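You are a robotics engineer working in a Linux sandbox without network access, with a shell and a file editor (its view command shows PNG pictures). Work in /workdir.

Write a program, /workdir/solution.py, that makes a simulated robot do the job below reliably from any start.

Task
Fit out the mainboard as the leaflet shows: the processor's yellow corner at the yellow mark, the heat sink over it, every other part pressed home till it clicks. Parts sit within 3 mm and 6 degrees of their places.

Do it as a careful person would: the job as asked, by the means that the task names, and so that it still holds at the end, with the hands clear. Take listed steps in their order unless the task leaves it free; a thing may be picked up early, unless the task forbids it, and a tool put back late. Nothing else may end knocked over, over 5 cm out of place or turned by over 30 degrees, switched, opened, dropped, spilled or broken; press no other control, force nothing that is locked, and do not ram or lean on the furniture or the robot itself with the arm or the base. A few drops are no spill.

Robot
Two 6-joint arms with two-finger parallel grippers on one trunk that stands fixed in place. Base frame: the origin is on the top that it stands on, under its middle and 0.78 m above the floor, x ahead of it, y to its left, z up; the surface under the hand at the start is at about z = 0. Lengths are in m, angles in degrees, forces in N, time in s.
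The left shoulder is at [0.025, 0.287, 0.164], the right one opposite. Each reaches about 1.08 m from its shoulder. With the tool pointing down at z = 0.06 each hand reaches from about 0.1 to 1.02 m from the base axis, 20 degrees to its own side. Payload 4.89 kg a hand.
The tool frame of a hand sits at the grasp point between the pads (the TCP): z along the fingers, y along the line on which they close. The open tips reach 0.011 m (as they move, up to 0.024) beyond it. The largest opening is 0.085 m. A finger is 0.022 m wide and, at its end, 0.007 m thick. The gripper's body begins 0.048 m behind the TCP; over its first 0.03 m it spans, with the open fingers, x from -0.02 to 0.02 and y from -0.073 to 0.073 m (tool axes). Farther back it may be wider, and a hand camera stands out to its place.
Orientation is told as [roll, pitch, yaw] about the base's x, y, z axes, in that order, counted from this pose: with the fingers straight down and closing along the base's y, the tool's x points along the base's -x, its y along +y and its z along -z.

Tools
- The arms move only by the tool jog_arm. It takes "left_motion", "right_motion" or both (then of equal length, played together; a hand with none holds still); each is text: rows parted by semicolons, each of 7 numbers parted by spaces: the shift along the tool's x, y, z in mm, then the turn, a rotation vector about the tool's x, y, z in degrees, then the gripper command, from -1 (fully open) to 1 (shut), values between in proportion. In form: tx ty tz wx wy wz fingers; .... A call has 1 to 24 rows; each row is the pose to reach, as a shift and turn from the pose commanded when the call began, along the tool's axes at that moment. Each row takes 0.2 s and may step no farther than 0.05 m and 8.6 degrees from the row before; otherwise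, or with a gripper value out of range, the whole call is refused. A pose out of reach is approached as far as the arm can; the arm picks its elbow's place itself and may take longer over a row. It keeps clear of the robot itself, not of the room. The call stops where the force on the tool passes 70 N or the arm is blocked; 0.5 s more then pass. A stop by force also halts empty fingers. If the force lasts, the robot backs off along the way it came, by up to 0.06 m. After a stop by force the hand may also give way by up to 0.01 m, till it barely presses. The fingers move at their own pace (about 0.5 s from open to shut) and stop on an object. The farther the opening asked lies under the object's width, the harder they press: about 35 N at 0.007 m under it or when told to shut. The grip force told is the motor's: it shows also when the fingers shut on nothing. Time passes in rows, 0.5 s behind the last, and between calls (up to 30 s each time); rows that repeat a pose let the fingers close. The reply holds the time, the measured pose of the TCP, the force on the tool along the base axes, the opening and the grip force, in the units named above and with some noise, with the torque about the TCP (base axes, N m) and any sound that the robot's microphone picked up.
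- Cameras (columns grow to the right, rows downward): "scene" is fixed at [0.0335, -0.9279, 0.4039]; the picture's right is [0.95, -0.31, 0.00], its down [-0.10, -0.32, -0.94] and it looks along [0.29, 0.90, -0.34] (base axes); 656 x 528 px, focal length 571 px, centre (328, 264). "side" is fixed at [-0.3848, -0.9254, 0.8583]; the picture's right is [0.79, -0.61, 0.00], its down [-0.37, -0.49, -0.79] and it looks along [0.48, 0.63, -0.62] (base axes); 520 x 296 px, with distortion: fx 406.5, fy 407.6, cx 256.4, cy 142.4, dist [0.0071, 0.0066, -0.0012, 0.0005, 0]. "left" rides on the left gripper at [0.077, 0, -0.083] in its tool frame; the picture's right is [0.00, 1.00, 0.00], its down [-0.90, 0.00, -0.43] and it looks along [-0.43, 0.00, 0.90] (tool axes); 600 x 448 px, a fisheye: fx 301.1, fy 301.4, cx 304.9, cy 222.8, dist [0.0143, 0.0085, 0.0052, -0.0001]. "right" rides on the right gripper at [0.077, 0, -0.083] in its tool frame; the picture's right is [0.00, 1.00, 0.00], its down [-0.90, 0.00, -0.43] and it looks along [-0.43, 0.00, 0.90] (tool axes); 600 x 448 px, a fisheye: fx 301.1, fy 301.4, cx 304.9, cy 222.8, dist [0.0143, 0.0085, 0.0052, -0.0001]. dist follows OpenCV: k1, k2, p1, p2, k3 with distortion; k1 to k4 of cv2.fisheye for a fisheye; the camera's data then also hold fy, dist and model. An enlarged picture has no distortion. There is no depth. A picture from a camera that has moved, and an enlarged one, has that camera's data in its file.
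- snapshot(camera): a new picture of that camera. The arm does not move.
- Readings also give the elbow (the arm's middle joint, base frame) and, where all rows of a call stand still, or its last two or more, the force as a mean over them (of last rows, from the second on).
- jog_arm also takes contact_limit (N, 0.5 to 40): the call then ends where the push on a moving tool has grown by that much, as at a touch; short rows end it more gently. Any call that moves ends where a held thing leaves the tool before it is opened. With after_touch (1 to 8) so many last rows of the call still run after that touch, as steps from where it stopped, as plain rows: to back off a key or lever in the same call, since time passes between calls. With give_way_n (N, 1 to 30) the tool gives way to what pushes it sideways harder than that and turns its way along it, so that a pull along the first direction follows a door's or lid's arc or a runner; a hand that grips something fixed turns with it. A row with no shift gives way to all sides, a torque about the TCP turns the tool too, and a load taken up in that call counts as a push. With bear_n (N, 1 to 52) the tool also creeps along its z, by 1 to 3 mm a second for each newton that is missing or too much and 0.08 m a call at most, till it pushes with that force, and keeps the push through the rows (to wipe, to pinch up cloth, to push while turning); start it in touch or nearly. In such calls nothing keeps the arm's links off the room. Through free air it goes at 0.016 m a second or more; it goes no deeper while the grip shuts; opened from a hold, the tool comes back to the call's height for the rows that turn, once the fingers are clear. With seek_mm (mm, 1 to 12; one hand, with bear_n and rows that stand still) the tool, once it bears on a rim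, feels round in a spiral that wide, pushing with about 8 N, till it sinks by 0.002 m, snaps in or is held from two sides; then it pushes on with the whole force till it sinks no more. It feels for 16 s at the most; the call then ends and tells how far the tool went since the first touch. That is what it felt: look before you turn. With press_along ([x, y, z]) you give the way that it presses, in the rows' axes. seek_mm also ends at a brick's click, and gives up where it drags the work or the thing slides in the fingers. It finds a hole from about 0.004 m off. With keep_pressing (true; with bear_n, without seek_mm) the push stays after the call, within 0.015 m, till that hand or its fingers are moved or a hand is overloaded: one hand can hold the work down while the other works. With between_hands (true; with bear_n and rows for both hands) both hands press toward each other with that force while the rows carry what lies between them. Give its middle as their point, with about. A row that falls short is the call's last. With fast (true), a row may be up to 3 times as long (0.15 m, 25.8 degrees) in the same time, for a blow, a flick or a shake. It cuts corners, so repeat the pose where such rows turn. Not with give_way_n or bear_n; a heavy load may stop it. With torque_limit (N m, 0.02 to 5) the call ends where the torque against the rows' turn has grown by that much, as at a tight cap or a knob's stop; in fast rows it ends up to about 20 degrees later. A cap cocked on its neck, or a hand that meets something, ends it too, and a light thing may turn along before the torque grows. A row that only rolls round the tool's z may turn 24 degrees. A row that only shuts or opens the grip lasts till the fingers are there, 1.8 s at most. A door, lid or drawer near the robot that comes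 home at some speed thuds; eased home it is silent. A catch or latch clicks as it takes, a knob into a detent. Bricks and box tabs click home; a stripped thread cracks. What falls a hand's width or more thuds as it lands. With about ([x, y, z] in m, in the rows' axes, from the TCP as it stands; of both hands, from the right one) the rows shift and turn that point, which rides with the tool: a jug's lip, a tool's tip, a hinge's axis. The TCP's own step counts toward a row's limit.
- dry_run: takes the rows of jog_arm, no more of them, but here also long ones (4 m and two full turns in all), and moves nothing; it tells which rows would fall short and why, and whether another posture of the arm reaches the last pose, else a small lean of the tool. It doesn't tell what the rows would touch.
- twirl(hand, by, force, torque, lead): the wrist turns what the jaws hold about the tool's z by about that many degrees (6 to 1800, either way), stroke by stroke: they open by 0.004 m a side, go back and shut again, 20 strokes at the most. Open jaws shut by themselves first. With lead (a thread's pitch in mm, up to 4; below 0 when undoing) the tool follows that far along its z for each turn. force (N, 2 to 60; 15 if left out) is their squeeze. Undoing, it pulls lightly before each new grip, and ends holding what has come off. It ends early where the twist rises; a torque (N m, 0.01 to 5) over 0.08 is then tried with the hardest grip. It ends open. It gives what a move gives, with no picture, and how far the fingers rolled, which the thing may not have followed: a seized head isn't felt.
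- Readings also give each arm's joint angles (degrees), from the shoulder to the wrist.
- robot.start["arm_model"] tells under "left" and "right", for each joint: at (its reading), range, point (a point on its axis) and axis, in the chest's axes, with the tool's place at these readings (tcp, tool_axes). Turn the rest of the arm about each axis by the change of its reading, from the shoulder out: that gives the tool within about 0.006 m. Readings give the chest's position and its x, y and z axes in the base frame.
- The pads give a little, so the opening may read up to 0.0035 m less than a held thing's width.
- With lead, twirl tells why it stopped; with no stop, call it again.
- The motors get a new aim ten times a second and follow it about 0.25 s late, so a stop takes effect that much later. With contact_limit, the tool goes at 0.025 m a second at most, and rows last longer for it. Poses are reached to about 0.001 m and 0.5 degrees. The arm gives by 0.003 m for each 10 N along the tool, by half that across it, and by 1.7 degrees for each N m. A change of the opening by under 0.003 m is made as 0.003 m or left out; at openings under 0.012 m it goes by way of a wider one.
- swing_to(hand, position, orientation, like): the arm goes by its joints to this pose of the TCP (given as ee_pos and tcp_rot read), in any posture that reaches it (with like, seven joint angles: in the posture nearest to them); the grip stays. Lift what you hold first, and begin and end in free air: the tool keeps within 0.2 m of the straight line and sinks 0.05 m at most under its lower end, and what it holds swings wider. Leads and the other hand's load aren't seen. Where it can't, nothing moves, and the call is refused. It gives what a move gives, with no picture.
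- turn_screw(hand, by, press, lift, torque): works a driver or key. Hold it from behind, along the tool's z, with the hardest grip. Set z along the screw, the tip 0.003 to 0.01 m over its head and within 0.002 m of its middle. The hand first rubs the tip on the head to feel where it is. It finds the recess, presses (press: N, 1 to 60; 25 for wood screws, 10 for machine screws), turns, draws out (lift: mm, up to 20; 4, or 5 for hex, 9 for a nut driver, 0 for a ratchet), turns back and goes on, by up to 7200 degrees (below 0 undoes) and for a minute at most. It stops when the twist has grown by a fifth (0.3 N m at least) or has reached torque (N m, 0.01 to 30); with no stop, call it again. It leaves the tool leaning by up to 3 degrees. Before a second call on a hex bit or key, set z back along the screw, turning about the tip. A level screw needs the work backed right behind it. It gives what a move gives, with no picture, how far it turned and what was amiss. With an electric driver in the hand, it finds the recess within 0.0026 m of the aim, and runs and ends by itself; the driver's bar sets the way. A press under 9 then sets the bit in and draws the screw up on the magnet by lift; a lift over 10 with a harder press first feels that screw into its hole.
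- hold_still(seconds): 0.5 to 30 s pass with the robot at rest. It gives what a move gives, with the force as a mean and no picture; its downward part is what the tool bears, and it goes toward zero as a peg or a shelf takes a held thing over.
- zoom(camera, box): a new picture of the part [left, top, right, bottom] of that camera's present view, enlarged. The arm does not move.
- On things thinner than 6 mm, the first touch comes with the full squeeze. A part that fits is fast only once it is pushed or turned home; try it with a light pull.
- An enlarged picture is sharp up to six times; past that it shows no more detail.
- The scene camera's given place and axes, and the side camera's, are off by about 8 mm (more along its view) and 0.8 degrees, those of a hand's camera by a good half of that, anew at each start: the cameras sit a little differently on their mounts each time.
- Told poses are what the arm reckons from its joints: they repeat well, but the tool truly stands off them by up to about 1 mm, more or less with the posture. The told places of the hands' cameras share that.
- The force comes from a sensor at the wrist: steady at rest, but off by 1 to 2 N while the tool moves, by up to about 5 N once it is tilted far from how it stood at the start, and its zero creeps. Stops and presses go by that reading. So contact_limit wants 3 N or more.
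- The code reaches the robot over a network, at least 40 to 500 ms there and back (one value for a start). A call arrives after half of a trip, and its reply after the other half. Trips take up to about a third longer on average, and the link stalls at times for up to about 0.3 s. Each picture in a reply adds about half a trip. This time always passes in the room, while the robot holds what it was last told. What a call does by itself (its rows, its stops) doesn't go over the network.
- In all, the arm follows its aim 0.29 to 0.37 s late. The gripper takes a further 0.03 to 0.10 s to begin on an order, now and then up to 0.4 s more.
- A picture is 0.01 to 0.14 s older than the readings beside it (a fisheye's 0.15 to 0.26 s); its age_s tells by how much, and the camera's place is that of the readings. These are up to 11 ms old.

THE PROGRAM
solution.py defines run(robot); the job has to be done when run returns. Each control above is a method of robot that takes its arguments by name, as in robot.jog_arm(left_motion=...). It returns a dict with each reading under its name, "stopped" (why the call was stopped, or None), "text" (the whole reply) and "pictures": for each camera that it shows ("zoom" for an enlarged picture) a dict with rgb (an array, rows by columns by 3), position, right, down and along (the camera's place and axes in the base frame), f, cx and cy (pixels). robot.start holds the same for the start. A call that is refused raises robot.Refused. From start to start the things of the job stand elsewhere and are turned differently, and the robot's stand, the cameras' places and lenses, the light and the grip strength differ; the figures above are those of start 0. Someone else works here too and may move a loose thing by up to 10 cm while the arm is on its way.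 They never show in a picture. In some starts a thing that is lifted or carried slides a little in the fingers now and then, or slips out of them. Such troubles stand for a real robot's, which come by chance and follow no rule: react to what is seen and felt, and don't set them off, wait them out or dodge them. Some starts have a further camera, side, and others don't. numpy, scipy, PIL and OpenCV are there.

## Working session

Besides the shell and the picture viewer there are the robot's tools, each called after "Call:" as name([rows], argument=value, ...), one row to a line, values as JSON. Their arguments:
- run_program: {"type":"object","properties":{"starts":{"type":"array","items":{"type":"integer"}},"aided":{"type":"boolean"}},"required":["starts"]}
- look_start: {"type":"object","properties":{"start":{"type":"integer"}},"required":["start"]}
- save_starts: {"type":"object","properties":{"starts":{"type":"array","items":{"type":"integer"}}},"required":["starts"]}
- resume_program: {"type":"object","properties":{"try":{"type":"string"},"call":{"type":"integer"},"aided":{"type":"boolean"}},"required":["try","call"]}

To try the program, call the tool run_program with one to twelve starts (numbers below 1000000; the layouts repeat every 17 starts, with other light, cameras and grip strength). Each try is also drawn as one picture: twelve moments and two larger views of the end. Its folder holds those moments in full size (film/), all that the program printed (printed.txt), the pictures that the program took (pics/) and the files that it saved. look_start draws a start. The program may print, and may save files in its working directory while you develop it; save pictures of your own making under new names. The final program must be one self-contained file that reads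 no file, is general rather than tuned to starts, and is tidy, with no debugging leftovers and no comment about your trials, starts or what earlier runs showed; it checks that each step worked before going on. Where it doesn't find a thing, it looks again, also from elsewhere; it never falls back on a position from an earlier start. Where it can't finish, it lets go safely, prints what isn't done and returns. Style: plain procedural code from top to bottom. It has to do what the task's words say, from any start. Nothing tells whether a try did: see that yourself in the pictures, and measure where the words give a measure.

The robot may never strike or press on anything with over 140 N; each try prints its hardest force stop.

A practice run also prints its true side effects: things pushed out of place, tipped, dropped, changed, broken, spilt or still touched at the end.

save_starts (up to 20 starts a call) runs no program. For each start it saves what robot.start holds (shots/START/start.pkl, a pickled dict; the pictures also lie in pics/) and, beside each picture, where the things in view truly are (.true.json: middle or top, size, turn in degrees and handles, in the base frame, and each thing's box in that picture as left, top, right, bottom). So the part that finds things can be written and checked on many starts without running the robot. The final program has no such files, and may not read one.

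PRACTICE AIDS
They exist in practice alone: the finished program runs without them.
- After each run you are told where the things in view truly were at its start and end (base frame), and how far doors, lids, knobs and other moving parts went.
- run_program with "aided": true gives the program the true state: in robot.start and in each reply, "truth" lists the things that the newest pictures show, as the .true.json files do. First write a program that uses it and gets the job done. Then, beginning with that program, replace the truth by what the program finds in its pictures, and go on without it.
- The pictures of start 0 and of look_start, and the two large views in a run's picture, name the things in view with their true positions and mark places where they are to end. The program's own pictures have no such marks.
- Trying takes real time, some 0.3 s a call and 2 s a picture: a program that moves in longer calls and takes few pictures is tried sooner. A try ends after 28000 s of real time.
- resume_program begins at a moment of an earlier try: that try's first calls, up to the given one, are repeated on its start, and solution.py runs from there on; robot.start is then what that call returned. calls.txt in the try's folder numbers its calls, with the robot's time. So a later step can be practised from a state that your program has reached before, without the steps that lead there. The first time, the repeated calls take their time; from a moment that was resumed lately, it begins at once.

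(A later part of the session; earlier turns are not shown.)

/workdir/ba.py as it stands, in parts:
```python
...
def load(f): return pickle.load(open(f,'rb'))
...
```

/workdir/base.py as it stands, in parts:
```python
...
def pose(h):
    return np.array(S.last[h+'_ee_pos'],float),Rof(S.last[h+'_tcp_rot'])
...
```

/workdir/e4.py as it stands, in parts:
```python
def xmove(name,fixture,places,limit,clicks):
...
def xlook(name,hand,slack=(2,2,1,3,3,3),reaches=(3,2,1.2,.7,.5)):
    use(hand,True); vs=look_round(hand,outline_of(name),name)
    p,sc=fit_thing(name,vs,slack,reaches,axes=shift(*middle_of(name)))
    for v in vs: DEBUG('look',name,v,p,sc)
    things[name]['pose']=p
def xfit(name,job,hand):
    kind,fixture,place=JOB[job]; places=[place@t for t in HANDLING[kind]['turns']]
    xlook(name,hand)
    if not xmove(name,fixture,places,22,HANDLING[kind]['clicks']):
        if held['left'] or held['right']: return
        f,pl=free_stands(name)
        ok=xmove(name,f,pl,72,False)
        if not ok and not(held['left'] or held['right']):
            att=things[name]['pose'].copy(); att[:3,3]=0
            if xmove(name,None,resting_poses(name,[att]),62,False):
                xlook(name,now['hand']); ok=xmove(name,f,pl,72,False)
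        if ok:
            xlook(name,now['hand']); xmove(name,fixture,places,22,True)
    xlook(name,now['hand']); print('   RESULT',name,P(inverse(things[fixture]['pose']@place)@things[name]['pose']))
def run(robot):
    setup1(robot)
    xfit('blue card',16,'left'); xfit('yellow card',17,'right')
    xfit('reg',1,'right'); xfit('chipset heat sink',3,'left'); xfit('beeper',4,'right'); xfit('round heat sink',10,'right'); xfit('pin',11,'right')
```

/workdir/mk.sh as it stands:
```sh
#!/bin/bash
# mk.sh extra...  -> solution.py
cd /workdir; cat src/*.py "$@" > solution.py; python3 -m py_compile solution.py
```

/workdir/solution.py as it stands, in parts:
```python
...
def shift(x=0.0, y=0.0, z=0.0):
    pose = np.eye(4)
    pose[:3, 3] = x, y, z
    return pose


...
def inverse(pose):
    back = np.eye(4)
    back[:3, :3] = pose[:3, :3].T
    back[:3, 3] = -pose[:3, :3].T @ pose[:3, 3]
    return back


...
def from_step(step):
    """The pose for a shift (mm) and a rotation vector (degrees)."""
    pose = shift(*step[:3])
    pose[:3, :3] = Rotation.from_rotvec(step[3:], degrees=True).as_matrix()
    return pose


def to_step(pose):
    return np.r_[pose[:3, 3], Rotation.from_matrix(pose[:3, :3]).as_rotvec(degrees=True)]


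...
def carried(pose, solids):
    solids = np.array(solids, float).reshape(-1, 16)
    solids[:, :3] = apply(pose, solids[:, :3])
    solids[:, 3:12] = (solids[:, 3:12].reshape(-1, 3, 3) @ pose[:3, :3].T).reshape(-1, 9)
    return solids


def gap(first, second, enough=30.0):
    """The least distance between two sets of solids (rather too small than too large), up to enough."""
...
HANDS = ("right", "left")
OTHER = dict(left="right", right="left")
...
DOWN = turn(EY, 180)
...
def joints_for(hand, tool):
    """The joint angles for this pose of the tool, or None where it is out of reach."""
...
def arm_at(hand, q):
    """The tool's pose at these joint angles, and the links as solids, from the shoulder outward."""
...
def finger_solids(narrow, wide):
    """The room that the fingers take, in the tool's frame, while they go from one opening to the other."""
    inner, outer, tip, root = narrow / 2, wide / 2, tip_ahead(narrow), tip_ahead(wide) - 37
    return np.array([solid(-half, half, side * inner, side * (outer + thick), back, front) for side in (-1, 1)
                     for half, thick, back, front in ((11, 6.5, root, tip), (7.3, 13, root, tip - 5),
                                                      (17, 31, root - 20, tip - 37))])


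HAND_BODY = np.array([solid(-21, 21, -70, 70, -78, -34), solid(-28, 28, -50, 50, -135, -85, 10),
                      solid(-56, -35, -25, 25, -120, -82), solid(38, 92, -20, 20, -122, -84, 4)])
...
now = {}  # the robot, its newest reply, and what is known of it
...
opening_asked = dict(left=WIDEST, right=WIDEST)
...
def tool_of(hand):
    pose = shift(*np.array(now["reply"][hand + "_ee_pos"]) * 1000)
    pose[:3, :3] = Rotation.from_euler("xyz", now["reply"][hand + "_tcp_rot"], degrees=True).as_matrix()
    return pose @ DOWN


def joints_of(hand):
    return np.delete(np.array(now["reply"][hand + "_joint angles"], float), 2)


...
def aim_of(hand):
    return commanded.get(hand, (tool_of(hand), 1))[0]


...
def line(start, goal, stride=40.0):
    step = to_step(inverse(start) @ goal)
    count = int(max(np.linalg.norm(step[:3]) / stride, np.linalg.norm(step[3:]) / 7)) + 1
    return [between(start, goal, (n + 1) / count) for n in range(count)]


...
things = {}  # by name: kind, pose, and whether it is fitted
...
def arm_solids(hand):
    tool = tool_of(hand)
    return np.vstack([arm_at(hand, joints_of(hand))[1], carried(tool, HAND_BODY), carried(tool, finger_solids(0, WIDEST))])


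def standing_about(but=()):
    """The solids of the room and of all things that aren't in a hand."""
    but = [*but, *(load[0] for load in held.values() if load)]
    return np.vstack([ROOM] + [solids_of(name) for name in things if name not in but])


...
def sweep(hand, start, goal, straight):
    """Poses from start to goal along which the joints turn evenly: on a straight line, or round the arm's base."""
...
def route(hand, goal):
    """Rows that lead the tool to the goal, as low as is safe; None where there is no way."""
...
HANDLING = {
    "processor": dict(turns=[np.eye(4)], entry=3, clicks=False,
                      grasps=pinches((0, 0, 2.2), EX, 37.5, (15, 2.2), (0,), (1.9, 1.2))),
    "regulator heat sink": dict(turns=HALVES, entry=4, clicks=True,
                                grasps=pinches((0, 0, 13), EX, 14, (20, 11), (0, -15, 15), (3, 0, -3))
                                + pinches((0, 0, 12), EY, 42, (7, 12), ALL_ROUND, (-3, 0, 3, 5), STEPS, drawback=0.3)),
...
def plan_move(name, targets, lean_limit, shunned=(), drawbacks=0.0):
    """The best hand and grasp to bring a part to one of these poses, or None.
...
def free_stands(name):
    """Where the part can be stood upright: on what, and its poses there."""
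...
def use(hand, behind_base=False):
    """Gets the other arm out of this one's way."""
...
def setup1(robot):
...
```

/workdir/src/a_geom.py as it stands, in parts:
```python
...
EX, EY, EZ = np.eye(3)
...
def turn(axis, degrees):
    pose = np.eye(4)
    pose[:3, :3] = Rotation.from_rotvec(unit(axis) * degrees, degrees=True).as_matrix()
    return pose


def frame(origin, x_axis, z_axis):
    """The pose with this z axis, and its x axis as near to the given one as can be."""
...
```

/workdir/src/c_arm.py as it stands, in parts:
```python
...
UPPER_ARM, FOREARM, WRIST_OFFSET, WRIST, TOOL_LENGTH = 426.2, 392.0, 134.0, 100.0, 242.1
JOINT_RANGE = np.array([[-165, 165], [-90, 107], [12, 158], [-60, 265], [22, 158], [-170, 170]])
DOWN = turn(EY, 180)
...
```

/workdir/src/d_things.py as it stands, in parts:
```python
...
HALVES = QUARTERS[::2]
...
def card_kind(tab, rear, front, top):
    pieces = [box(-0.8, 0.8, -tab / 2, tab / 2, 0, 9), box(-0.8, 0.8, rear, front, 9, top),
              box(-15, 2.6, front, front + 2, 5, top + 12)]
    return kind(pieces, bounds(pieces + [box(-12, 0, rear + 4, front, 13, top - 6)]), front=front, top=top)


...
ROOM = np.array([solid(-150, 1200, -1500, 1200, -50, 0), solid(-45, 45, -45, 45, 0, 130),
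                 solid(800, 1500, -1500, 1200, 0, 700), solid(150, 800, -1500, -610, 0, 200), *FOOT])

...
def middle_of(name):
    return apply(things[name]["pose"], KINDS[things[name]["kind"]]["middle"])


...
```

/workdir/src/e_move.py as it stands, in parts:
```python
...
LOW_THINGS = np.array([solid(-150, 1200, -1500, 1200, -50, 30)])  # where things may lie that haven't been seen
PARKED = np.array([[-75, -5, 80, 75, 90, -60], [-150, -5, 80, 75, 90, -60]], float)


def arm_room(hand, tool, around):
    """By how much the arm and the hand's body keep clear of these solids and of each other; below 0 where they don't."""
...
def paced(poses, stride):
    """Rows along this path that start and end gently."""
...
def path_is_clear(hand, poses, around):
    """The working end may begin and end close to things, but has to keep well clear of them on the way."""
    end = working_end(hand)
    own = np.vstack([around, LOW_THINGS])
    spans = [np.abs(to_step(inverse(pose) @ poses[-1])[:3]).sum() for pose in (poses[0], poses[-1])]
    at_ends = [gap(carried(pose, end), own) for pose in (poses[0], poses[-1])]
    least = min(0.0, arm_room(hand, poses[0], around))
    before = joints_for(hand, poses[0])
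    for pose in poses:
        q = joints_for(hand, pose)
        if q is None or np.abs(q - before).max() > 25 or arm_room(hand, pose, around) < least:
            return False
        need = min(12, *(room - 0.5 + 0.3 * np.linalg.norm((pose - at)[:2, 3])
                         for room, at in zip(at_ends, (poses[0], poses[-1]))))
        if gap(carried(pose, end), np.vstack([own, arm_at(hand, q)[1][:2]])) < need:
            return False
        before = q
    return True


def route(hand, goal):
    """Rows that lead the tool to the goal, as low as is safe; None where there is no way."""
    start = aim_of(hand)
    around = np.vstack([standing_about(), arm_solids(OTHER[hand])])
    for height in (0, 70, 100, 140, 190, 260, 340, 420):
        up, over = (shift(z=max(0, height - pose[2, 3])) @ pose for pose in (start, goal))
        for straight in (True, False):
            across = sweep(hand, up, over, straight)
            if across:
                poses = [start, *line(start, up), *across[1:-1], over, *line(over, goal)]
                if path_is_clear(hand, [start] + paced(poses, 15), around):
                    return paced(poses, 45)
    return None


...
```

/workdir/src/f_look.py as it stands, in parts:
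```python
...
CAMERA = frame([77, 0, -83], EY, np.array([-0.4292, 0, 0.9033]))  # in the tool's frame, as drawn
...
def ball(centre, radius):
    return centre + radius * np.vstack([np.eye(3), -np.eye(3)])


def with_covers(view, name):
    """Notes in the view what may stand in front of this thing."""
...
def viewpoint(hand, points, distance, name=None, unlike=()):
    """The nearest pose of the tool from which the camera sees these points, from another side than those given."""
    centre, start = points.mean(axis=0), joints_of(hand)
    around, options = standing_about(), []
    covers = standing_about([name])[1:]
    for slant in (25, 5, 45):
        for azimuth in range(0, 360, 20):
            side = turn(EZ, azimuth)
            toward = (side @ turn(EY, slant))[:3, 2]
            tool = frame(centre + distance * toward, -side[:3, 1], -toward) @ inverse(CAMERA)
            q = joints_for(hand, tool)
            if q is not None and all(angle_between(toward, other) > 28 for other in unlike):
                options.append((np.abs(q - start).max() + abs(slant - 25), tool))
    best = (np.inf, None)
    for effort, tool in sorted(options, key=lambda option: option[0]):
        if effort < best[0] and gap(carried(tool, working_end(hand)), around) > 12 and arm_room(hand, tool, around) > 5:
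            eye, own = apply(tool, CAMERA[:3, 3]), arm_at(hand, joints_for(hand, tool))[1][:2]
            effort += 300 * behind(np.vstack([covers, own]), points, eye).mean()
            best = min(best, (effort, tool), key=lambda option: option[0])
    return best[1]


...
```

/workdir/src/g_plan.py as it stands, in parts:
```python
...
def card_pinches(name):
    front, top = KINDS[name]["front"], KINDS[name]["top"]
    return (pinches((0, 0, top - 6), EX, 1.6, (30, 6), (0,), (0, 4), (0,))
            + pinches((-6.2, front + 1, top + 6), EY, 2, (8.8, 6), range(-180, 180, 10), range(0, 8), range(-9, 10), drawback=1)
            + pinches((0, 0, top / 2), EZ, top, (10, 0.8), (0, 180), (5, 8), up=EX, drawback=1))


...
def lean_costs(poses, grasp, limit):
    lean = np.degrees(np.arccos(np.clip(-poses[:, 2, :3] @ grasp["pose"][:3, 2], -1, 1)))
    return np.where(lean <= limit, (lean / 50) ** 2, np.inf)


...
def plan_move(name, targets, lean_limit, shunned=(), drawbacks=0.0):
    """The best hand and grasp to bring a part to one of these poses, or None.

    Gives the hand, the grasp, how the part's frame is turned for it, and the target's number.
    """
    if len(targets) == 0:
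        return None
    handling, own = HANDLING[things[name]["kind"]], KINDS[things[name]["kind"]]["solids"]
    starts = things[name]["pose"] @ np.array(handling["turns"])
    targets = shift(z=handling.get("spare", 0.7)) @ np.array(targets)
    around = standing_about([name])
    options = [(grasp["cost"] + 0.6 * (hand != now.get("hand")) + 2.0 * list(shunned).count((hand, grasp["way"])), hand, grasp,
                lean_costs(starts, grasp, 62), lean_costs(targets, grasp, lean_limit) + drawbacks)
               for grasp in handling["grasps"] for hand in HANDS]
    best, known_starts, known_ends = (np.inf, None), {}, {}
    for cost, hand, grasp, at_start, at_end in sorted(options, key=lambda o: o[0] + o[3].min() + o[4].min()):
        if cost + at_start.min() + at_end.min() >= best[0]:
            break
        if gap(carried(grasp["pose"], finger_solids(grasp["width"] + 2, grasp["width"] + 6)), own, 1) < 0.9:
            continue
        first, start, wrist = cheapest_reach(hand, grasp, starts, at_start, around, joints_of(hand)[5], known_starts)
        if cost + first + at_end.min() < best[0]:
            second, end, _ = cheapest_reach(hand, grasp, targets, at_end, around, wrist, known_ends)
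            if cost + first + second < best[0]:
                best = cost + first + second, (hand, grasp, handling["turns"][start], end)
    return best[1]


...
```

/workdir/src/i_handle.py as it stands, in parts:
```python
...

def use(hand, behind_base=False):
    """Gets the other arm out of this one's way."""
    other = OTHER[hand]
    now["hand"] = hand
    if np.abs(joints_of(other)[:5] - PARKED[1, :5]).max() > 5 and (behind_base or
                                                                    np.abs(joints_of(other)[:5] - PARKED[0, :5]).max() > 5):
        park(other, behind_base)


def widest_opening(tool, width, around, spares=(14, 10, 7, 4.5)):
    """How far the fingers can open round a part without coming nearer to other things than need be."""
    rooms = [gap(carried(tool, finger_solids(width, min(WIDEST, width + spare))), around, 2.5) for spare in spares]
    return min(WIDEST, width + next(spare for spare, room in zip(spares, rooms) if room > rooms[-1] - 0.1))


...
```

```bash
cd /workdir; cat > t3.py <<'EOF'
import time,pickle
exec(open('solution.py').read())
class R: start=pickle.load(open('shots/1/start.pkl','rb'))
setup1(R)
def why(hand,tool,around):
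    q=joints_for(hand,tool)
    if q is None: return 'IK'
    links, body = arm_at(hand, q)[1], carried(tool, HAND_BODY)
    return q.round(0),np.round([gap(body, around) - 5, gap(links[2:], around) - 12, gap(body, links[3:5]) - 5,gap(np.vstack([body, links[4:]]), links[:2]) - 10],1)
n='pin'; around=standing_about([n])
for g in HANDLING['push pin']['grasps']:
    T=things[n]['pose']@g['pose']
    if abs(g['way'][1])in(45,60) and T[2,2]<0 and g['cost']<3:
        r=gap(carried(T,finger_solids(14,18)),around,4)
        if r>.5: print(g['way'],round(g['cost'],2),round(r,1),why('right',T,around))
f,pl=free_stands(n)
g=[g for g in HANDLING['push pin']['grasps'] if g['way'][1]==45][0]
for p in pl[:24:2]:
    T=things[f]['pose']@p@g['pose']; print(gap(carried(T,finger_solids(14,18)),around,4),why('right',T,around))
EOF
python3 t3.py
```

```text
(1, -60, 0) 2.3 1.3 (array([-37.,  10., 129., 109.,  87.,   6.]), array([18.3,  3.6, 25. , 20. ]))
(1, -60, 1) 2.3 1.3 IK
(1, -60, 0) 2.5 2.3 (array([-37.,  10., 129., 109.,  87.,   6.]), array([19.5,  5.1, 25. , 20. ]))
(1, -60, 1) 2.5 2.3 IK
(1, -60, 0) 2.96 3.3 (array([-37.,   9., 130., 109.,  87.,   6.]), array([20.7,  6.6, 25. , 20. ]))
(1, -60, 1) 2.96 3.3 IK
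(1, -60, 0) 2.3 1.4 (array([-37.,  10., 130., 109.,  87.,   6.]), array([19.8,  5.1, 25. , 20. ]))
(1, -60, 1) 2.3 1.4 IK
(1, -60, 0) 2.65 2.4 (array([-37.,   9., 130., 109.,  87.,   6.]), array([21. ,  6.6, 25. , 20. ]))
(1, -60, 1) 2.65 2.4 IK
(1, -60, 0) 2.17 0.5 (array([-37.,  10., 130., 110.,  87.,   6.]), array([20.2,  5.1, 25. , 20. ]))
(1, -60, 1) 2.17 0.5 IK
(1, -60, 0) 2.47 1.5 (array([-37.,   9., 130., 110.,  87.,   6.]), array([21.4,  6.6, 25. , 20. ]))
(1, -60, 1) 2.47 1.5 IK
(1, -60, 0) 2.89 2.5 (array([-36.,   9., 130., 109.,  87.,   6.]), array([22.6,  8.1, 25. , 20. ]))
(1, -60, 1) 2.89 2.5 IK
(1, -60, 0) 2.38 0.7 (array([-37.,   9., 130., 110.,  87.,   6.]), array([21.7,  6.6, 25. , 20. ]))
(1, -60, 1) 2.38 0.7 IK
(1, -60, 0) 2.74 1.7 (array([-36.,   9., 130., 110.,  87.,   6.]), array([22.9,  8.1, 25. , 20. ]))
(1, -60, 1) 2.74 1.7 IK
(1, -45, 0) 2.53 1.3 (array([-37.,  19., 120.,  95.,  86.,   4.]), array([ -0.4, -47.3,  25. ,  20. ]))
(1, -45, 1) 2.53 1.3 IK
(1, -45, 0) 2.94 2.8 (array([-37.,  19., 120.,  94.,  86.,   4.]), array([  0.6, -45.7,  25. ,  20. ]))
(1, -45, 1) 2.94 2.8 IK
(1, -45, 0) 2.35 0.6 (array([-37.,  20., 120.,  95.,  86.,   4.]), array([  0.1, -47.3,  25. ,  20. ]))
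(1, -45, 1) 2.35 0.6 IK
(1, -45, 0) 2.69 2.1 (array([-37.,  19., 120.,  95.,  86.,   4.]), array([  1.1, -45.7,  25. ,  20. ]))
(1, -45, 1) 2.69 2.1 IK
(1, -45, 0) 2.5 1.3 (array([-37.,  19., 120.,  95.,  86.,   4.]), array([  1.6, -45.7,  25. ,  20. ]))
(1, -45, 1) 2.5 1.3 IK
(1, -45, 0) 2.37 0.6 (array([-37.,  19., 121.,  95.,  86.,   4.]), array([  2.1, -45.7,  25. ,  20. ]))
(1, -45, 1) 2.37 0.6 IK
(1, -45, 0) 2.81 2.1 (array([-37.,  19., 121.,  95.,  86.,   4.]), array([  3. , -44.1,  25. ,  20. ]))
(1, -45, 1) 2.81 2.1 IK
(1, -45, 0) 2.65 1.0 (array([-37.,  19., 121.,  95.,  86.,   4.]), array([  3.8, -44.1,  25. ,  20. ]))
(1, -45, 1) 2.65 1.0 IK
4 (array([  4.,  22., 111.,  88.,  87.,   3.]), array([22.5, 18. , 25. , 20. ]))
4 (array([ 14.,  23., 109.,  89., 101., -11.]), array([18.7, 18. , 25. , 20. ]))
4 (array([ 24.,  21., 114.,  96., 115., -27.]), array([18.7, 18. , 25. , 20. ]))
4 (array([ 32.,  17., 124., 113., 127., -49.]), array([25. , 18. , 12.4, 20. ]))
4 (array([ 36.,  13., 139., 147., 135., -82.]), array([25. , 18. , 12.8, 20. ]))
4 (array([  33.,   18.,  154.,  198.,  129., -126.]), array([25., 18., 25., 20.]))
4 IK
4 IK
4 IK
4 (array([-28.,  -2., 149., 121.,  51.,  53.]), array([25., 18., 25., 20.]))
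4 (array([-18.,   9., 132., 104.,  62.,  32.]), array([18.7, 18. , 25. , 20. ]))
4 (array([ -7.,  17., 119.,  94.,  74.,  17.]), array([18.7, 18. , 25. , 20. ]))
```

```bash
cd /workdir; sed -i 's/\[22, 158\], \[-170, 170\]\]/[22, 158], [-173, 173]]/' src/c_arm.py; sed -i 's/solid(150, 800, -1500, -610, 0, 200)/solid(150, 800, -1500, -610, 0, 130)/' src/d_things.py; ./mk.sh dbg.py s1.py e4.py; cat > show.sh <<'EOF'
#!/bin/bash
d=$(ls -d /workdir/runs/* | tail -1); [ -n "$1" ] && d=$(ls -d /workdir/runs/$1*); echo $d; cut -c1-230 $d/printed.txt
EOF
chmod +x show.sh
```

```text
(no output)
```

Call:
run_program(starts=[1])

```text
start 1: the program ran to its end; ended at 239 s after 110 calls; force stops 0; side effects: none; picture: runs/010_start1/film.png
truly, at the start (base frame, m): processor middle [0.28, -0.222, 0.017], turned -90.0 degrees; round heat sink middle [0.48, -0.25, 0.018], turned -84.0 degrees; chipset heat sink middle [0.149, -0.237, 0.009], turned 21.0 degrees; regulator heat sink middle [0.378, -0.187, 0.014], turned -28.0 degrees; regulator heat sink middle [0.361, -0.356, 0.015], turned -135.0 degrees; coin cell middle [0.28, -0.28, 0.017], turned -90.0 degrees; beeper middle [0.214, -0.201, 0.007], turned 176.0 degrees; red memory stick middle [0.333, 0.284, 0.026], turned -94.0 degrees; red memory stick middle [0.331, 0.257, 0.026], turned -94.0 degrees; red memory stick middle [0.329, 0.23, 0.026], turned -94.0 degrees; red memory stick middle [0.327, 0.203, 0.026], turned -94.0 degrees; push pin middle [0.53, -0.039, 0.007], turned 118.0 degrees; push pin middle [0.531, 0.076, 0.007], turned -17.0 degrees; push pin middle [0.197, -0.07, 0.007], turned -100.0 degrees; push pin middle [0.374, -0.466, 0.007], turned 137.0 degrees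; processor fan middle [0.554, -0.406, 0.008], turned 171.0 degrees
truly, at the end (base frame, m): processor middle [0.28, -0.222, 0.017], turned -90.0 degrees; round heat sink middle [0.395, -0.001, 0.039], turned -90.0 degrees; chipset heat sink middle [0.28, -0.08, 0.023], turned 90.0 degrees; regulator heat sink middle [0.378, -0.187, 0.014], turned -28.0 degrees; regulator heat sink middle [0.361, -0.356, 0.015], turned -135.0 degrees; red memory stick middle [0.333, 0.284, 0.026], turned -94.0 degrees; red memory stick middle [0.331, 0.257, 0.026], turned -94.0 degrees; red memory stick middle [0.329, 0.23, 0.026], turned -94.0 degrees; red memory stick middle [0.327, 0.203, 0.026], turned -94.0 degrees; push pin middle [0.53, -0.039, 0.007], turned 118.0 degrees; push pin middle [0.531, 0.076, 0.007], turned -17.0 degrees; push pin middle [0.197, -0.07, 0.007], turned -100.0 degrees; push pin middle [0.46, -0.205, 0.007], turned -88.0 degrees; processor fan middle [0.554, -0.406, 0.008], turned 171.0 degrees; video adapter middle [0.385, 0.416, 0.006], turned -77.0 degrees; network adapter middle [0.229, 0.411, 0.006], turned 114.0 degrees
 [  0.    0.   21.4   0.    0.  180. ] 0.0s
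[162] 022_pre_round_heat_sink: moved [-0.44  0.19  0.05 -0.09  0.18 -0.06] score 0.72
[165] down: pos [ 479.  -248.9   41.3] F [-0.1 -0.2  0.2] w 70.5  
[167] shut: pos [ 478.8 -248.9   41.7] F [0.1 0.5 0.2] w 56.0  
[169] lifted: pos [ 479.4 -249.3   66.7] F [-0.2  0.6 -1.6] w 56.0  
[172] 023_hand_round_heat_sink: moved [-0.03  0.3  -0.18  0.56  0.12 -0.13] score 0.55
[172] 024_seat_board: moved [-0.21 -0.14  0.    0.    0.   -0.12] score 0.45
[175] touch: pos [394.7   0.3  63.2] F [0.5 0.  0.3] w 56.0 stopped in row 6 (right hand): the force on the tool changed by as much as was asked; the commanded pose now l ('in seat', array([-0.14, -0.65, -0.54, -0.18, -0.11, -0.21]))
[177] open: pos [394.7   0.3  63.2] F [ 0.5 -0.2  0.5] w 66.4  
[178] away: pos [394.4   0.1 108.3] F [ 0.   0.9 -0.4] w 66.4  
[182] 025_look_round_heat_sink: moved [-0.39 -0.16 -0.47  0.05 -0.16  0.03] score 0.65
[182] 026_look_round_heat_sink: moved [-0.39 -0.16 -0.47  0.05 -0.16  0.03] score 0.65
   RESULT round heat sink [ -0.41   0.3   -1.01  -0.07  -0.37 179.7 ]
[189] 027_look_pin: moved [-0.13 -0.41 -0.68  0.28  0.32  0.53] score 0.58
[189] 028_look_pin: moved [-0.13 -0.41 -0.68  0.28  0.32  0.53] score 0.58
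NO PLAN pin 0.1s
NO PLAN pin 0.6s
== PLAN pin right (1, -90, 0) cost 1.86 [-20.99   0.    17.  ] to None [ 452.26 -205.28    7.17   -1.62   90.42    1.58] 0.2s
[192] 029_pre_pin: moved [ 0.21  0.33 -0.04  0.02  0.02 -0.11] score 0.71
[194] down: pos [ 380.7 -471.8   28.2] F [-0.3  0.3  0.1] w 27.5  
[196] shut: pos [ 380.6 -471.8   28.2] F [-0.2  0.3  0.3] w 13.3  
[197] lifted: pos [ 380.5 -471.6   53.3] F [-0.4  0.2 -0.1] w 13.3  
[200] 030_hand_pin: moved [ 0.55  0.07  0.46  0.02  0.2  -0.06] score 0.34
[203] touch: pos [ 469.  -204.2   27.1] F [0.5 0.  0.5] w 13.3  ('in seat', array([ 1.5 ,  0.47, -0.03,  0.09,  0.02, -0.16]))
[205] open: pos [ 469.  -204.2   27. ] F [0.4 0.1 0.8] w 22.9  
[206] away: pos [ 469.5 -204.5   71.9] F [-0.2  0.   0.2] w 22.9  
[210] 031_look_pin: moved [0.04 0.52 1.1  0.06 0.85 0.21] score 0.74
[210] 032_look_pin: moved [0.04 0.52 1.1  0.06 0.85 0.21] score 0.74
== PLAN pin left (1, -60, 1) cost 2.50 [-21.54   0.    23.67] to tray [100. -67.  17.   0.   0.   0.] 0.9s
TROUBLE no way there
[239] 033_look_pin: moved [-0.28 -0.88  0.03 -0.04  0.29 -0.99] score 0.68
[239] 034_look_pin: moved [-0.28 -0.88  0.03 -0.04  0.29 -0.99] score 0.68
   RESULT pin [ -97.64  165.41  -15.64  128.66    1.68 -125.06]
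```

```bash
cd /workdir; sed -i 's/^        print(f"\[{r\[.clock.\]:.0f}\] {tag}: pos",\(.*\),(r.get(.stopped.) or ..)\[:110\], (.in seat.,\(P(inverse(a\[1\])@tool_of(hand)@held\[hand\]\[1\])\)) if len(a)>1 else ..)/        print(f"[{r["clock"]:.0f}] {tag}: pos",\1,re.sub(r"stopped in row|the force on the tool|; the commanded.*| hand|as was asked","",r.get("stopped") or ""), \2 if len(a)>1 else "")/' dbg.py; tail -1 dbg.py; ./show.sh | head -70
```

```text
        print(f"[{r["clock"]:.0f}] {tag}: pos",tool_of(hand)[:3,3].round(1),'F',np.array(r[hand+'_wrist_force']),'w %.1f'%opening_of(hand),*heard,re.sub(r"stopped in row|the force on the tool|; the commanded.*| hand|as was asked","",r.get("stopped") or ""), P(inverse(a[1])@tool_of(hand)@held[hand][1]) if len(a)>1 else "")
/workdir/runs/010_start1
[16] 001_look_blue_card: moved [-0.38 -0.86 -0.85  0.93  2.08  0.23] score 0.61
[16] 002_look_blue_card: moved [-0.38 -0.86 -0.85  0.93  2.08  0.23] score 0.61
NO PLAN blue card 0.4s
== PLAN blue card right (1, 60, 0) cost 2.90 [11.89 79.3  80.22] to holder [ 19.   -8.5   8.2   0.    0.  180. ] 1.0s
TROUBLE no way there
== PLAN blue card right (1, 70, 1) cost 2.67 [12.56 79.3  76.15] to None [408.86 496.6   12.95  45.36 -79.17  44.85] 1.0s
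TROUBLE no way there
   RESULT blue card [122.01 371.76   0.09  11.01 -87.62   9.19]
NO PLAN yellow card 0.4s
NO PLAN yellow card 1.4s
== PLAN yellow card right (1, 90, 0) cost 2.54 [12.58 54.   66.  ] to None [ 126.03  239.96   15.   -113.74  -24.7  -113.74] 0.7s
TROUBLE no way there
   RESULT yellow card [ -62.27  335.54    2.2  -113.92  -24.42 -113.92]
[52] 003_look_reg: moved [ 0.48  0.03 -0.25  0.07 -0.19 -0.44] score 0.85
[52] 004_look_reg: moved [ 0.48  0.03 -0.25  0.07 -0.19 -0.44] score 0.85
NO PLAN reg 0.1s
== PLAN reg left (1, 45, 1) cost 3.51 [24.04  0.   23.31] to None [ 435. -430.    0.    0.    0.   45.] 0.7s
TROUBLE no way there
== PLAN reg left (1, 90, 0) cost 2.01 [19.  0.  3.] to None [168.33 -63.64   7.1  -35.89 -84.84 -36.11] 0.3s
TROUBLE no way there
   RESULT reg [ -92.8  -389.27    0.47  -36.12  -84.77  -36.34]
[84] 005_look_chipset_heat_sink: moved [-0.55 -0.58 -0.39 -0.39  1.81 -0.85] score 0.51
[84] 006_look_chipset_heat_sink: moved [-0.55 -0.58 -0.39 -0.39  1.81 -0.85] score 0.51
== PLAN chipset heat sink left (0, 0, 0) cost 1.09 [ 0.    0.   30.93] to board [-115.  -80.   14.    0.    0.  180.] 0.1s
[87] 007_pre_chipset_heat_sink: moved [-0.39  0.09 -0.07 -0.01 -0.16  0.6 ] score 0.71
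[90] down: pos [ 148.4 -236.7   30.2] F [0.7 0.3 0.3] w 48.4  
[91] shut: pos [ 149.1 -237.1   30.4] F [-0.3 -0.6 -0.1] w 33.9  
[93] lifted: pos [ 148.9 -236.9   55.9] F [ 0.5 -0.1 -0.5] w 33.9  
[97] 008_hand_chipset_heat_sink: moved [ 0.    0.41  0.21  1.49 -0.12  0.14] score 0.78
[97] 009_seat_board: moved [-0.49  0.33  0.01 -0.    0.    0.01] score 0.66
[100] touch: pos [279.8 -79.7  45.7] F [ 0.7 -0.6  0.2] w 33.9 stopped in row 4 (left hand): the force on the tool changed by as much as was asked; the commanded pose now li ('in seat', array([-0.07,  0.13,  1.03,  0.2 , -0.07, -0
[102] press: pos [280.  -79.8  44. ] F [-4.6  5.9 26.8] w 33.9 heard: snap  
[102] pressed: pos [280.  -79.8  44. ] F [-4.6  5.9 26.8] w 33.9 heard: snap  ('in seat', array([-0.27,  0.29, -0.67,  0.3 , -0.07, -0.07]))
[103] open: pos [280.  -79.7  44. ] F [-0.2 -0.2 -0.3] w 38.9  
[105] away: pos [279.6 -78.4  78.2] F [ 0.5 -0.4 -0.5] w 38.9  
[108] 010_look_chipset_heat_sink: moved [-0.08  0.44  0.23  0.65 -0.08  0.48] score 0.91
[108] 011_look_chipset_heat_sink: moved [-0.08  0.44  0.23  0.65 -0.08  0.48] score 0.91
   RESULT chipset heat sink [  -0.27    0.57   -0.42    0.02    0.56 -179.58]
[130] 012_look_beeper: moved [ 0.28  0.72 -0.75 -0.18  0.12 -4.05] score 0.72
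[130] 013_look_beeper: moved [ 0.28  0.72 -0.75 -0.18  0.12 -4.05] score 0.72
NO PLAN beeper 0.1s
NO PLAN beeper 0.0s
== PLAN beeper right (1, -90, 0) cost 2.00 [-20.99   0.     6.  ] to None [ 206.76 -179.77    7.02    3.04   90.08   -3.32] 0.2s
[132] 014_pre_beeper: moved [ 0.02  0.   -0.04 -0.    0.02 -0.15] score 0.80
[135] down: pos [ 217.  -200.2   27.1] F [-0.5 -0.1  0.3] w 28.1  
[136] shut: pos [ 217.  -200.2   27. ] F [-0.3  0.   0.3] w 13.6  
[138] lifted: pos [ 216.8 -200.3   52. ] F [-0.3 -0.1 -0.1] w 13.6  
[139] 015_hand_beeper: moved [ 0.23 -0.01  0.2   0.   -0.02 -0.  ] score 0.25
[142] touch: pos [ 212.9 -179.8   25.9] F [ 0.1 -0.2  0.5] w 13.6  ('in seat', array([ 1.71,  0.36,  0.18, -0.15, -0.  ,  0.09]))
[143] open: pos [ 212.9 -179.8   25.8] F [-0.1 -0.3  0.6] w 23.2  
[144] away: pos [ 212.4 -180.    70.9] F [ 0.3  0.2 -0.3] w 23.2  
[150] 016_look_beeper: moved [-0.46  1.26  0.24  0.11  0.25 -0.11] score 0.81
[150] 017_look_beeper: moved [-0.46  1.26  0.24  0.11  0.25 -0.11] score 0.81
NO PLAN beeper 0.0s
[154] 018_look_beeper: moved [-0.24 -0.28  1.09 -0.24 -0.5   0.22] score 0.71
[154] 019_look_beeper: moved [-0.24 -0.28  1.09 -0.24 -0.5   0.22] score 0.71
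   RESULT beeper [ -98.38 -131.46  -12.37    3.05   89.82   -3.38]
[160] 020_look_round_heat_sink: moved [-0.16  0.97 -0.5   0.21 -0.15 -0.35] score 0.69
[160] 021_look_round_heat_sink: moved [-0.16  0.97 -0.5   0.21 -0.15 -0.35] score 0.69
== PLAN round heat sink right (0, 0, 0) cost 1.91 [ 0.    0.   42.14] to board [  0.    0.   21.4   0.    0.  180. ] 0.0s
[162] 022_pre_round_heat_sink: moved [-0.44  0.19  0.05 -0.09  0.18 -0.06] score 0.72
[165] down: pos [ 479.  -248.9   41.3] F [-0.1 -0.2  0.2] w 70.5  
[167] shut: pos [ 478.8 -248.9   41.7] F [0.1 0.5 0.2] w 56.0  
[169] lifted: pos [ 479.4 -249.3   66.7] F [-0.2  0.6 -1.6] w 56.0  
[172] 023_hand_round_heat_sink: moved [-0.03  0.3  -0.18  0.56  0.12 -0.13] score 0.55
[172] 024_seat_board: moved [-0.21 -0.14  0.    0.    0.   -0.12] score 0.45
[175] touch: pos [394.7   0.3  63.2] F [0.5 0.  0.3] w 56.0 stopped in row 6 (right hand): the force on the tool changed by as much as was asked; the commanded pose now l ('in seat', array([-0.14, -0.65, -0.54, -0.18, -0.11, -0.21
[177] open: pos [394.7   0.3  63.2] F [ 0.5 -0.2  0.5] w 66.4  
[178] away: pos [394.4   0.1 108.3] F [ 0.   0.9 -0.4] w 66.4  
```

```bash
cd /workdir; cat > mock.py <<'EOF'
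# kinematic stand-in for the robot (dev only)
class Mock:
    def __init__(s,start):
        s.start=start; s.r=dict(start); s.r['stopped']=None; s.r['text']=''; s.rows=0; s.calls=0; s.pics=0
    def jog_arm(s,**kw):
        s.calls+=1; r=dict(s.r)
        for h in HANDS:
            if h+'_motion' in kw:
                rows=[np.array(x.split(),float) for x in kw[h+'_motion'].split(';')]; prev=np.zeros(7)
                for x in rows:
                    d=to_step(inverse(from_step(prev[:6]))@from_step(x[:6])); assert np.linalg.norm(d[:3])<=50 and np.linalg.norm(d[3:])<=8.6,d; prev=x
                s.rows+=len(rows); T=tool_of(h)@from_step(rows[-1][:6]); r['clock']+=.2*len(rows)+.8
                r[h+'_ee_pos']=T[:3,3]/1000; r[h+'_tcp_rot']=Rotation.from_matrix((T@DOWN)[:3,:3]).as_euler('xyz',degrees=True)
                q=joints_for(h,T)
                if q is not None: r[h+'_joint angles']=np.insert(q,2,0)
                r[h+'_width']=.085*(1-rows[-1][6])/2
        s.r=r; return r
def why(hand,tool,around):
    q=joints_for(hand,tool)
    if q is None: return 'IK'
    links, body = arm_at(hand, q)[1], carried(tool, HAND_BODY)
    return q.round(0),np.round([gap(body, around) - 5, gap(links[2:], around) - 12, gap(body, links[3:5]) - 5,gap(np.vstack([body, links[4:]]), links[:2]) - 10],1)
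EOF
cat > t3.py <<'EOF'
import time,pickle
exec(open('solution.py').read()); exec(open('mock.py').read())
setup1(Mock(pickle.load(open('shots/1/start.pkl','rb'))))
for n in('blue card','reg'):
  use('left',True); print(joints_of('right'))
  f,pl=free_stands(n); hand,g,spin,k=plan_move(n,[things[f]['pose']@p if f else p for p in pl],72); print(hand)
  use(hand,True); print(joints_of('left'),joints_of('right'))
  T=things[n]['pose']@spin@g['pose']@shift(z=-45)
  t=time.time(); r=route(hand,T); print(r and len(r),time.time()-t)
  around = np.vstack([standing_about(), arm_solids(OTHER[hand])])
  print(why(hand,T,around),why(hand,aim_of(hand),around))
  up,over=(shift(z=max(0, 340 - pose[2, 3])) @ pose for pose in (aim_of(hand), T))
  for st in (1,0):
    sw=sweep(hand,up,over,st)
    for p in (sw or [])[::10]: print(p[:3,3],why(hand,p,around))
EOF
python3 t3.py
```

```text
[-150.   -5.   80.   75.   90.  -60.]
right
[-150.   -5.   80.   75.   90.  -60.] [-150.   -5.   80.   75.   90.  -60.]
None 0.798861026763916
(array([ 73.,  66.,  38., 120., 116.,  56.]), array([  4.1, -14.7,  25. ,  20. ])) (array([-150.,   -5.,   80.,   75.,   90.,  -60.]), array([25., 18., 25., 20.]))
[-150.   -5.   80.   75.   90.  -60.]
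left
[-150.   -5.   80.   75.   90.  -60.] [-150.   -5.   80.   75.   90.  -60.]
None 1.3129515647888184
(array([  64.,   44.,   95.,  183.,  103., -167.]), array([25., 18., 25., 20.])) (array([-150.,   -5.,   80.,   75.,   90.,  -60.]), array([25., 18., 25., 20.]))
[-255.35  756.8   447.94] (array([-150.,   -5.,   80.,   75.,   90.,  -60.]), array([25., 18., 25., 20.]))
[-157.82  576.67  429.95] IK
[-60.29 396.54 411.96] IK
[ 37.24 216.41 393.97] (array([ 76., -30., 103.,  57., 105.,  10.]), array([25., 18., 25., 20.]))
[134.77  36.28 375.98] (array([ 77., -10.,  98.,  81., 119., -43.]), array([25. , 18. , 18.3, 20. ]))
[ 232.29 -143.85  357.99] (array([  73.,    6.,   95.,  120.,  123., -107.]), array([25., 18., 25., 20.]))
[ 329.82 -323.98  340.  ] (array([  64.,   24.,   82.,  150.,  103., -167.]), array([25., 18., 25., 20.]))
[-255.35  756.8   447.94] (array([-150.,   -5.,   80.,   75.,   90.,  -60.]), array([25., 18., 25., 20.]))
[-38.14 941.01 429.95] (array([-114.,   -0.,   80.,   87.,   92.,  -78.]), array([25., 18., 25., 20.]))
[289.05 969.16 411.96] (array([-79.,   5.,  80., 100.,  94., -96.]), array([25., 18., 25., 20.]))
[605.92 781.11 393.97] (array([ -43.,   10.,   81.,  112.,   97., -113.]), array([25., 18., 25., 20.]))
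[767.6  410.34 375.98] (array([  -7.,   15.,   81.,  125.,   99., -131.]), array([-20.8,  18. ,  25. ,  20. ]))
[674.8  -15.68 357.99] (array([  29.,   20.,   81.,  137.,  101., -149.]), array([25., 18., 25., 20.]))
[ 329.82 -323.98  340.  ] (array([  64.,   24.,   82.,  150.,  103., -167.]), array([25., 18., 25., 20.]))
```

```bash
cd /workdir; cat >> t3.py <<'EOF'
use('right',True)
n='blue card'; f,pl=free_stands(n); hand,g,spin,k=plan_move(n,[things[f]['pose']@p if f else p for p in pl],72)
T=things[n]['pose']@spin@g['pose']@shift(z=-45); around = np.vstack([standing_about(), arm_solids(OTHER[hand])])
L=arm_at(hand,joints_for(hand,T))[1]
for i,l in enumerate(L):
    for j,a in enumerate(around):
        d=gap(l[None],a[None])
        if d<12: print(i,j,len(around),d,l[:3],l[12:],a[:3],a[12:])
print(np.round(why('left',T,standing_about())[0]) ,why('left',T,standing_about()))
for p in pl: print(why('left',things[f]['pose']@p@g['pose'],standing_about([n])),why('left',things[f]['pose']@p@g['pose']@HALVES[1],standing_about([n])))
EOF
python3 t3.py | tail -6
```

```text
[767.6  410.34 375.98] (array([  -7.,   15.,   81.,  125.,   99., -131.]), array([-20.8,  18. ,  25. ,  20. ]))
[674.8  -15.68 357.99] (array([  29.,   20.,   81.,  137.,  101., -149.]), array([25., 18., 25., 20.]))
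[ 329.82 -323.98  340.  ] (array([  64.,   24.,   82.,  150.,  103., -167.]), array([25., 18., 25., 20.]))
0 7 170 -125.0000002049978 [ -16.53 -396.7   164.  ] [ 0.  0. 80. 62.] [  60.  -420.    90.2] [ 0.   0.  90.2 63. ]
5 154 170 -0.7161939462300211 [166.33 389.18 258.43] [ 0.   0.  62.5 44. ] [145.08 530.23 376.29] [  0.    0.  213.1  52. ]
6 154 170 -2.730364657946069 [194.79 449.16 256.25] [ 0.   0.  47.5 44. ] [145.08 530.23 376.29] [  0.    0.  213.1  52. ]Traceback (most recent call last):
  File "/workdir/t3.py", line 24, in <module>
    print(np.round(why('left',T,standing_about())[0]) ,why('left',T,standing_about()))
          ~~~~~~~~^^^^^^^^^^^^^^^^^^^^^^^^^^^^^^^^^^^
    return _wrapfunc(a, 'round', decimals=decimals, out=out)
    return _wrapit(obj, method, *args, **kwds)
    result = getattr(arr, method)(*args, **kwds)
TypeError: ufunc 'rint' not supported for the input types, and the inputs could not be safely coerced to any supported types according to the casting rule ''safe''
```

```bash
cd /workdir; python3 - <<'EOF'
s=open('src/e_move.py').read()
i=s.index('def route(')
s=s[:i]+'''def leg(hand, start, goal, around):
    """Rows from one pose up, across and down to another, as low as is safe; None where there is no such way."""
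    for height in (0, 70, 100, 140, 190, 260, 340, 420):
        if height == 0 or height > min(start[2, 3], goal[2, 3]):
            up, over = (shift(z=max(0, height - pose[2, 3])) @ pose for pose in (start, goal))
            for straight in (True, False):
                across = sweep(hand, up, over, straight)
                poses = [start, *line(start, up), *across[1:-1], over, *line(over, goal)] if across else None
                if poses and path_is_clear(hand, [start] + paced(poses, 15), around):
                    return paced(poses, 45)
    return None


def route(hand, goal):
    """Rows that lead the tool to the goal, if need be by way of a posture with the arm drawn in."""
    start, other = aim_of(hand), arm_solids(OTHER[hand])
    other[:, 15] += 0 if is_parked(OTHER[hand], BEHIND) else 35
    around = np.vstack([standing_about(), other])
    if arm_room(hand, goal, around) < -3:
        return None
    rows, last = leg(hand, start, goal, around), joints_for(hand, goal)
    for swing, wrist in ((10, last[5]), (last[0], last[5]), (-30, joints_of(hand)[5]), (35, 0)):
        if rows is None:
            via = arm_at(hand, [swing, -18, 103, 85, 90, wrist])[0]
            first = leg(hand, start, via, around)
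            second = first and leg(hand, via, goal, around)
            rows = second and first + second
    return rows


def is_parked(hand, posture):
    return np.abs(joints_of(hand)[:5] - posture).max() < 6


def park(hand, posture):
    """Swings an arm out of the other one's way."""
    if not is_parked(hand, BEHIND) and not is_parked(hand, posture):
        jog(hand, route(hand, arm_at(hand, [*posture, np.clip(joints_of(hand)[5], -90, 90)])[0]) or [])


def travel(hand, goal):
    """Takes the tool to the goal through free air. Gives why it didn't get there, or None."""
    if now.get("hand") != hand:
        park(OTHER[hand], ASIDE)
        now["hand"] = hand
    rows = route(hand, goal)
    if rows is None:
        park(OTHER[hand], BEHIND)
        rows = route(hand, goal)
    if rows is None:
        return "no way there"
    stopped = jog(hand, rows)
    miss = to_step(inverse(tool_of(hand)) @ goal)
    return stopped or ("fell short" if np.linalg.norm(miss[:3]) > 5 or np.linalg.norm(miss[3:]) > 3 else None)


def all_round(hand, but=()):
    """All that this hand has to keep clear of, when the other arm is as far out of its way as it gets."""
    return np.vstack([standing_about(but), arm_at(OTHER[hand], [*BEHIND, 0])[1]])
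'''
s=s.replace('''PARKED = np.array([[-75, -5, 80, 75, 90, -60], [-150, -5, 80, 75, 90, -60]], float)
''','''ASIDE, BEHIND = np.array([-60, -18, 95, 77, 90]), np.array([-162, 5, 65, 70, 90])  # postures of a waiting arm
''')
s=s.replace('''    spans = [np.abs(to_step(inverse(pose) @ poses[-1])[:3]).sum() for pose in (poses[0], poses[-1])]
''','')
s=s.replace("least = min(0.0, arm_room(hand, poses[0], around))","least = min(0.0, *(arm_room(hand, pose, around) - 0.5 for pose in (poses[0], poses[-1])))")
s=s.replace('''    before = joints_for(hand, poses[0])
    for pose in poses:
        q = joints_for(hand, pose)
        if q is None or np.abs(q - before).max() > 25 or arm_room(hand, pose, around) < least:
            return False
''','''    joints = [joints_for(hand, pose) for pose in poses]
    if any(q is None for q in joints) or np.abs(np.diff(joints, axis=0)).max() > 25:
        return False
    for pose, q in zip(poses, joints):
        if arm_room(hand, pose, around) < least:
            return False
''').replace("        before = q\n","")
open('src/e_move.py','w').write(s)
s=open('src/i_handle.py').read()
i=s.index('def use('); j=s.index('def widest_opening')
s=s[:i]+s[j:]
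open('src/i_handle.py','w').write(s)
s=open('src/g_plan.py').read()
s=s.replace('''    around = standing_about([name])
    options =''','''    around = {hand: all_round(hand, [name]) for hand in HANDS}
    options =''').replace("at_start, around, joints_of","at_start, around[hand], joints_of").replace("at_end, around, wrist","at_end, around[hand], wrist")
open('src/g_plan.py','w').write(s)
s=open('src/f_look.py').read()
s=s.replace("around, options = standing_about(), []","around, options = all_round(hand), []")
open('src/f_look.py','w').write(s)
s=open('e4.py').read()
s=s.replace("    use(hand,True)\n","").replace("use(hand,True); ","")
s=s[:s.index('def run')]+'''def run(robot):
    setup1(robot)
    xfit('blue card',16,'left'); xfit('yellow card',17,'right')
    xfit('reg',1,'right'); xfit('beeper',4,'right'); xfit('round heat sink',10,'right'); xfit('pin',11,'right')
'''
open('e4.py','w').write(s)
EOF
./mk.sh dbg.py s1.py e4.py; cat > t3.py <<'EOF'
import time,pickle
exec(open('solution.py').read()); exec(open('mock.py').read())
def zoom(hand,points): now['robot'].pics+=1; return {}
def fit_thing(name,*a,**k): return things[name]['pose'],.8
def DEBUG(*a): pass
_sf=set_fingers
def set_fingers(hand,o):
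    _sf(hand,o)
    if o==0: now['reply'][hand+'_width']=W[0]/1000
_take=take; W=[0]
def take(name,hand,g): W[0]=g['width']; return _take(name,hand,g)
_jog=jog
def jog(hand,poses,opening=None,**k):
    r=_jog(hand,poses,opening,**k)
    if opening_asked[hand]==0: now['reply'][hand+'_width']=W[0]/1000
    return r
m=Mock(pickle.load(open('shots/1/start.pkl','rb'))); t0=time.time(); run(m); print(m.rows,m.calls,m.pics,m.r['clock'],time.time()-t0)
EOF
python3 t3.py
```

```text
NO PLAN blue card 0.4s
== PLAN blue card right (1, 60, 0) cost 2.90 [11.89 79.3  80.22] to holder [ 19.   -8.5   8.2   0.    0.  180. ] 1.0s
== PLAN blue card right (1, 0, 0) cost 2.12 [-6.2  79.3  82.78] to board [-95.  47.  13.   0.   0.   0.] 0.5s
   RESULT blue card [-0.   0.  -1.5  0.   0.  -0. ]
NO PLAN yellow card 0.4s
== PLAN yellow card left (1, 30, 1) cost 2.86 [10.02 54.   78.09] to holder [-19.    5.5   8.2   0.    0.  180. ] 1.0s
== PLAN yellow card left (1, 0, 1) cost 2.12 [-6.2  54.   78.78] to board [-135.   72.   13.    0.    0.    0.] 0.6s
   RESULT yellow card [ 0.  -0.  -1.5  0.  -0.   0. ]
NO PLAN reg 0.1s
== PLAN reg left (1, 45, 1) cost 3.51 [24.04  0.   23.31] to None [ 435. -430.    0.    0.    0.   45.] 0.6s
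== PLAN reg left (0, 15, 0) cost 0.90 [ 0.   -5.43 33.28] to board [65. 26. 14.  0.  0.  0.] 0.1s
   RESULT reg [ 0.  -0.  -1.5  0.  -0.  -0. ]
NO PLAN beeper 0.1s
== PLAN beeper right (1, 45, 1) cost 2.97 [20.5  0.  16.6] to tray [ 100. -139.   17.   -0.   -0.  -90.] 1.0s
== PLAN beeper right (1, 0, 0) cost 2.49 [-0.    0.   27.99] to board [-91. -46.  19.   0.   0.  90.] 1.4s
   RESULT beeper [ 0.  -0.  -1.5  0.   0.  90. ]
== PLAN round heat sink right (1, 0, 1) cost 1.91 [-0.    0.   42.14] to board [  0.    0.   21.4   0.    0.  180. ] 0.0s
   RESULT round heat sink [  0.    0.   -1.5  -0.    0.  180. ]
NO PLAN pin 0.1s
NO PLAN pin 0.7s
== PLAN pin right (1, -90, 0) cost 1.86 [-20.99   0.    17.  ] to None [ 452.25 -205.2     7.     -1.18   89.99    1.18] 0.2s
== PLAN pin left (1, -60, 1) cost 2.96 [-22.54   0.    21.93] to tray [ 100. -103.   17.    0.    0.  -15.] 0.9s
== PLAN pin left (1, 0, 0) cost 1.88 [-0.    0.   34.49] to round heat sink [40. 40.  3.  0.  0. 30.] 0.2s
   RESULT pin [-0.  -0.  -1.5 -0.  -0.  30. ]
1071 167 70 347.8 17.019205570220947
```

```bash
cd /workdir; python3 - <<'EOF'
s=open('src/g_plan.py').read()
s=s.replace("(lean / 50) ** 2","1.5 * (lean / limit) ** 2")
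s=s.replace("range(-9, 10), drawback=1)","range(-9, 10), drawback=3)").replace("up=EX, drawback=1)","up=EX, drawback=3)")
s=s.replace("1.6, (30, 6), (0,), (0, 4), (0,))","1.6, (30, 6), (0,), (0, 2), (0,))")
open('src/g_plan.py','w').write(s)
s=open('src/d_things.py').read()
s=s.replace("13, top - 6)","13, top - 10)")
open('src/d_things.py','w').write(s)
s=open('e4.py').read()
s=s.replace("""            xlook(name,now['hand']); xmove(name,fixture,places,22,True)""","""            xlook(name,now['hand'])
            if 'card' in name:
                T=things[name]['pose']; h=now['hand']
                for k,(az,sl) in enumerate(((180,55),(150,45),(210,45))):
                    side=T[:3,:3]@turn(EZ,az)[:3,:3]; tw=side@turn(EY,sl)[:3,2]; tool=frame(middle_of(name)+230*tw,-side[:,1],-tw)@inverse(CAMERA)
                    opening_asked[h]=85
                    if travel(h,tool) is None: v=with_covers(zoom(h,ball(middle_of(name),95)),name); DEBUG('side',name,v,T,0)
            xmove(name,fixture,places,22,True)""")
open('e4.py','w').write(s)
EOF
./mk.sh dbg.py s1.py e4.py
```

```text
(no output)
```

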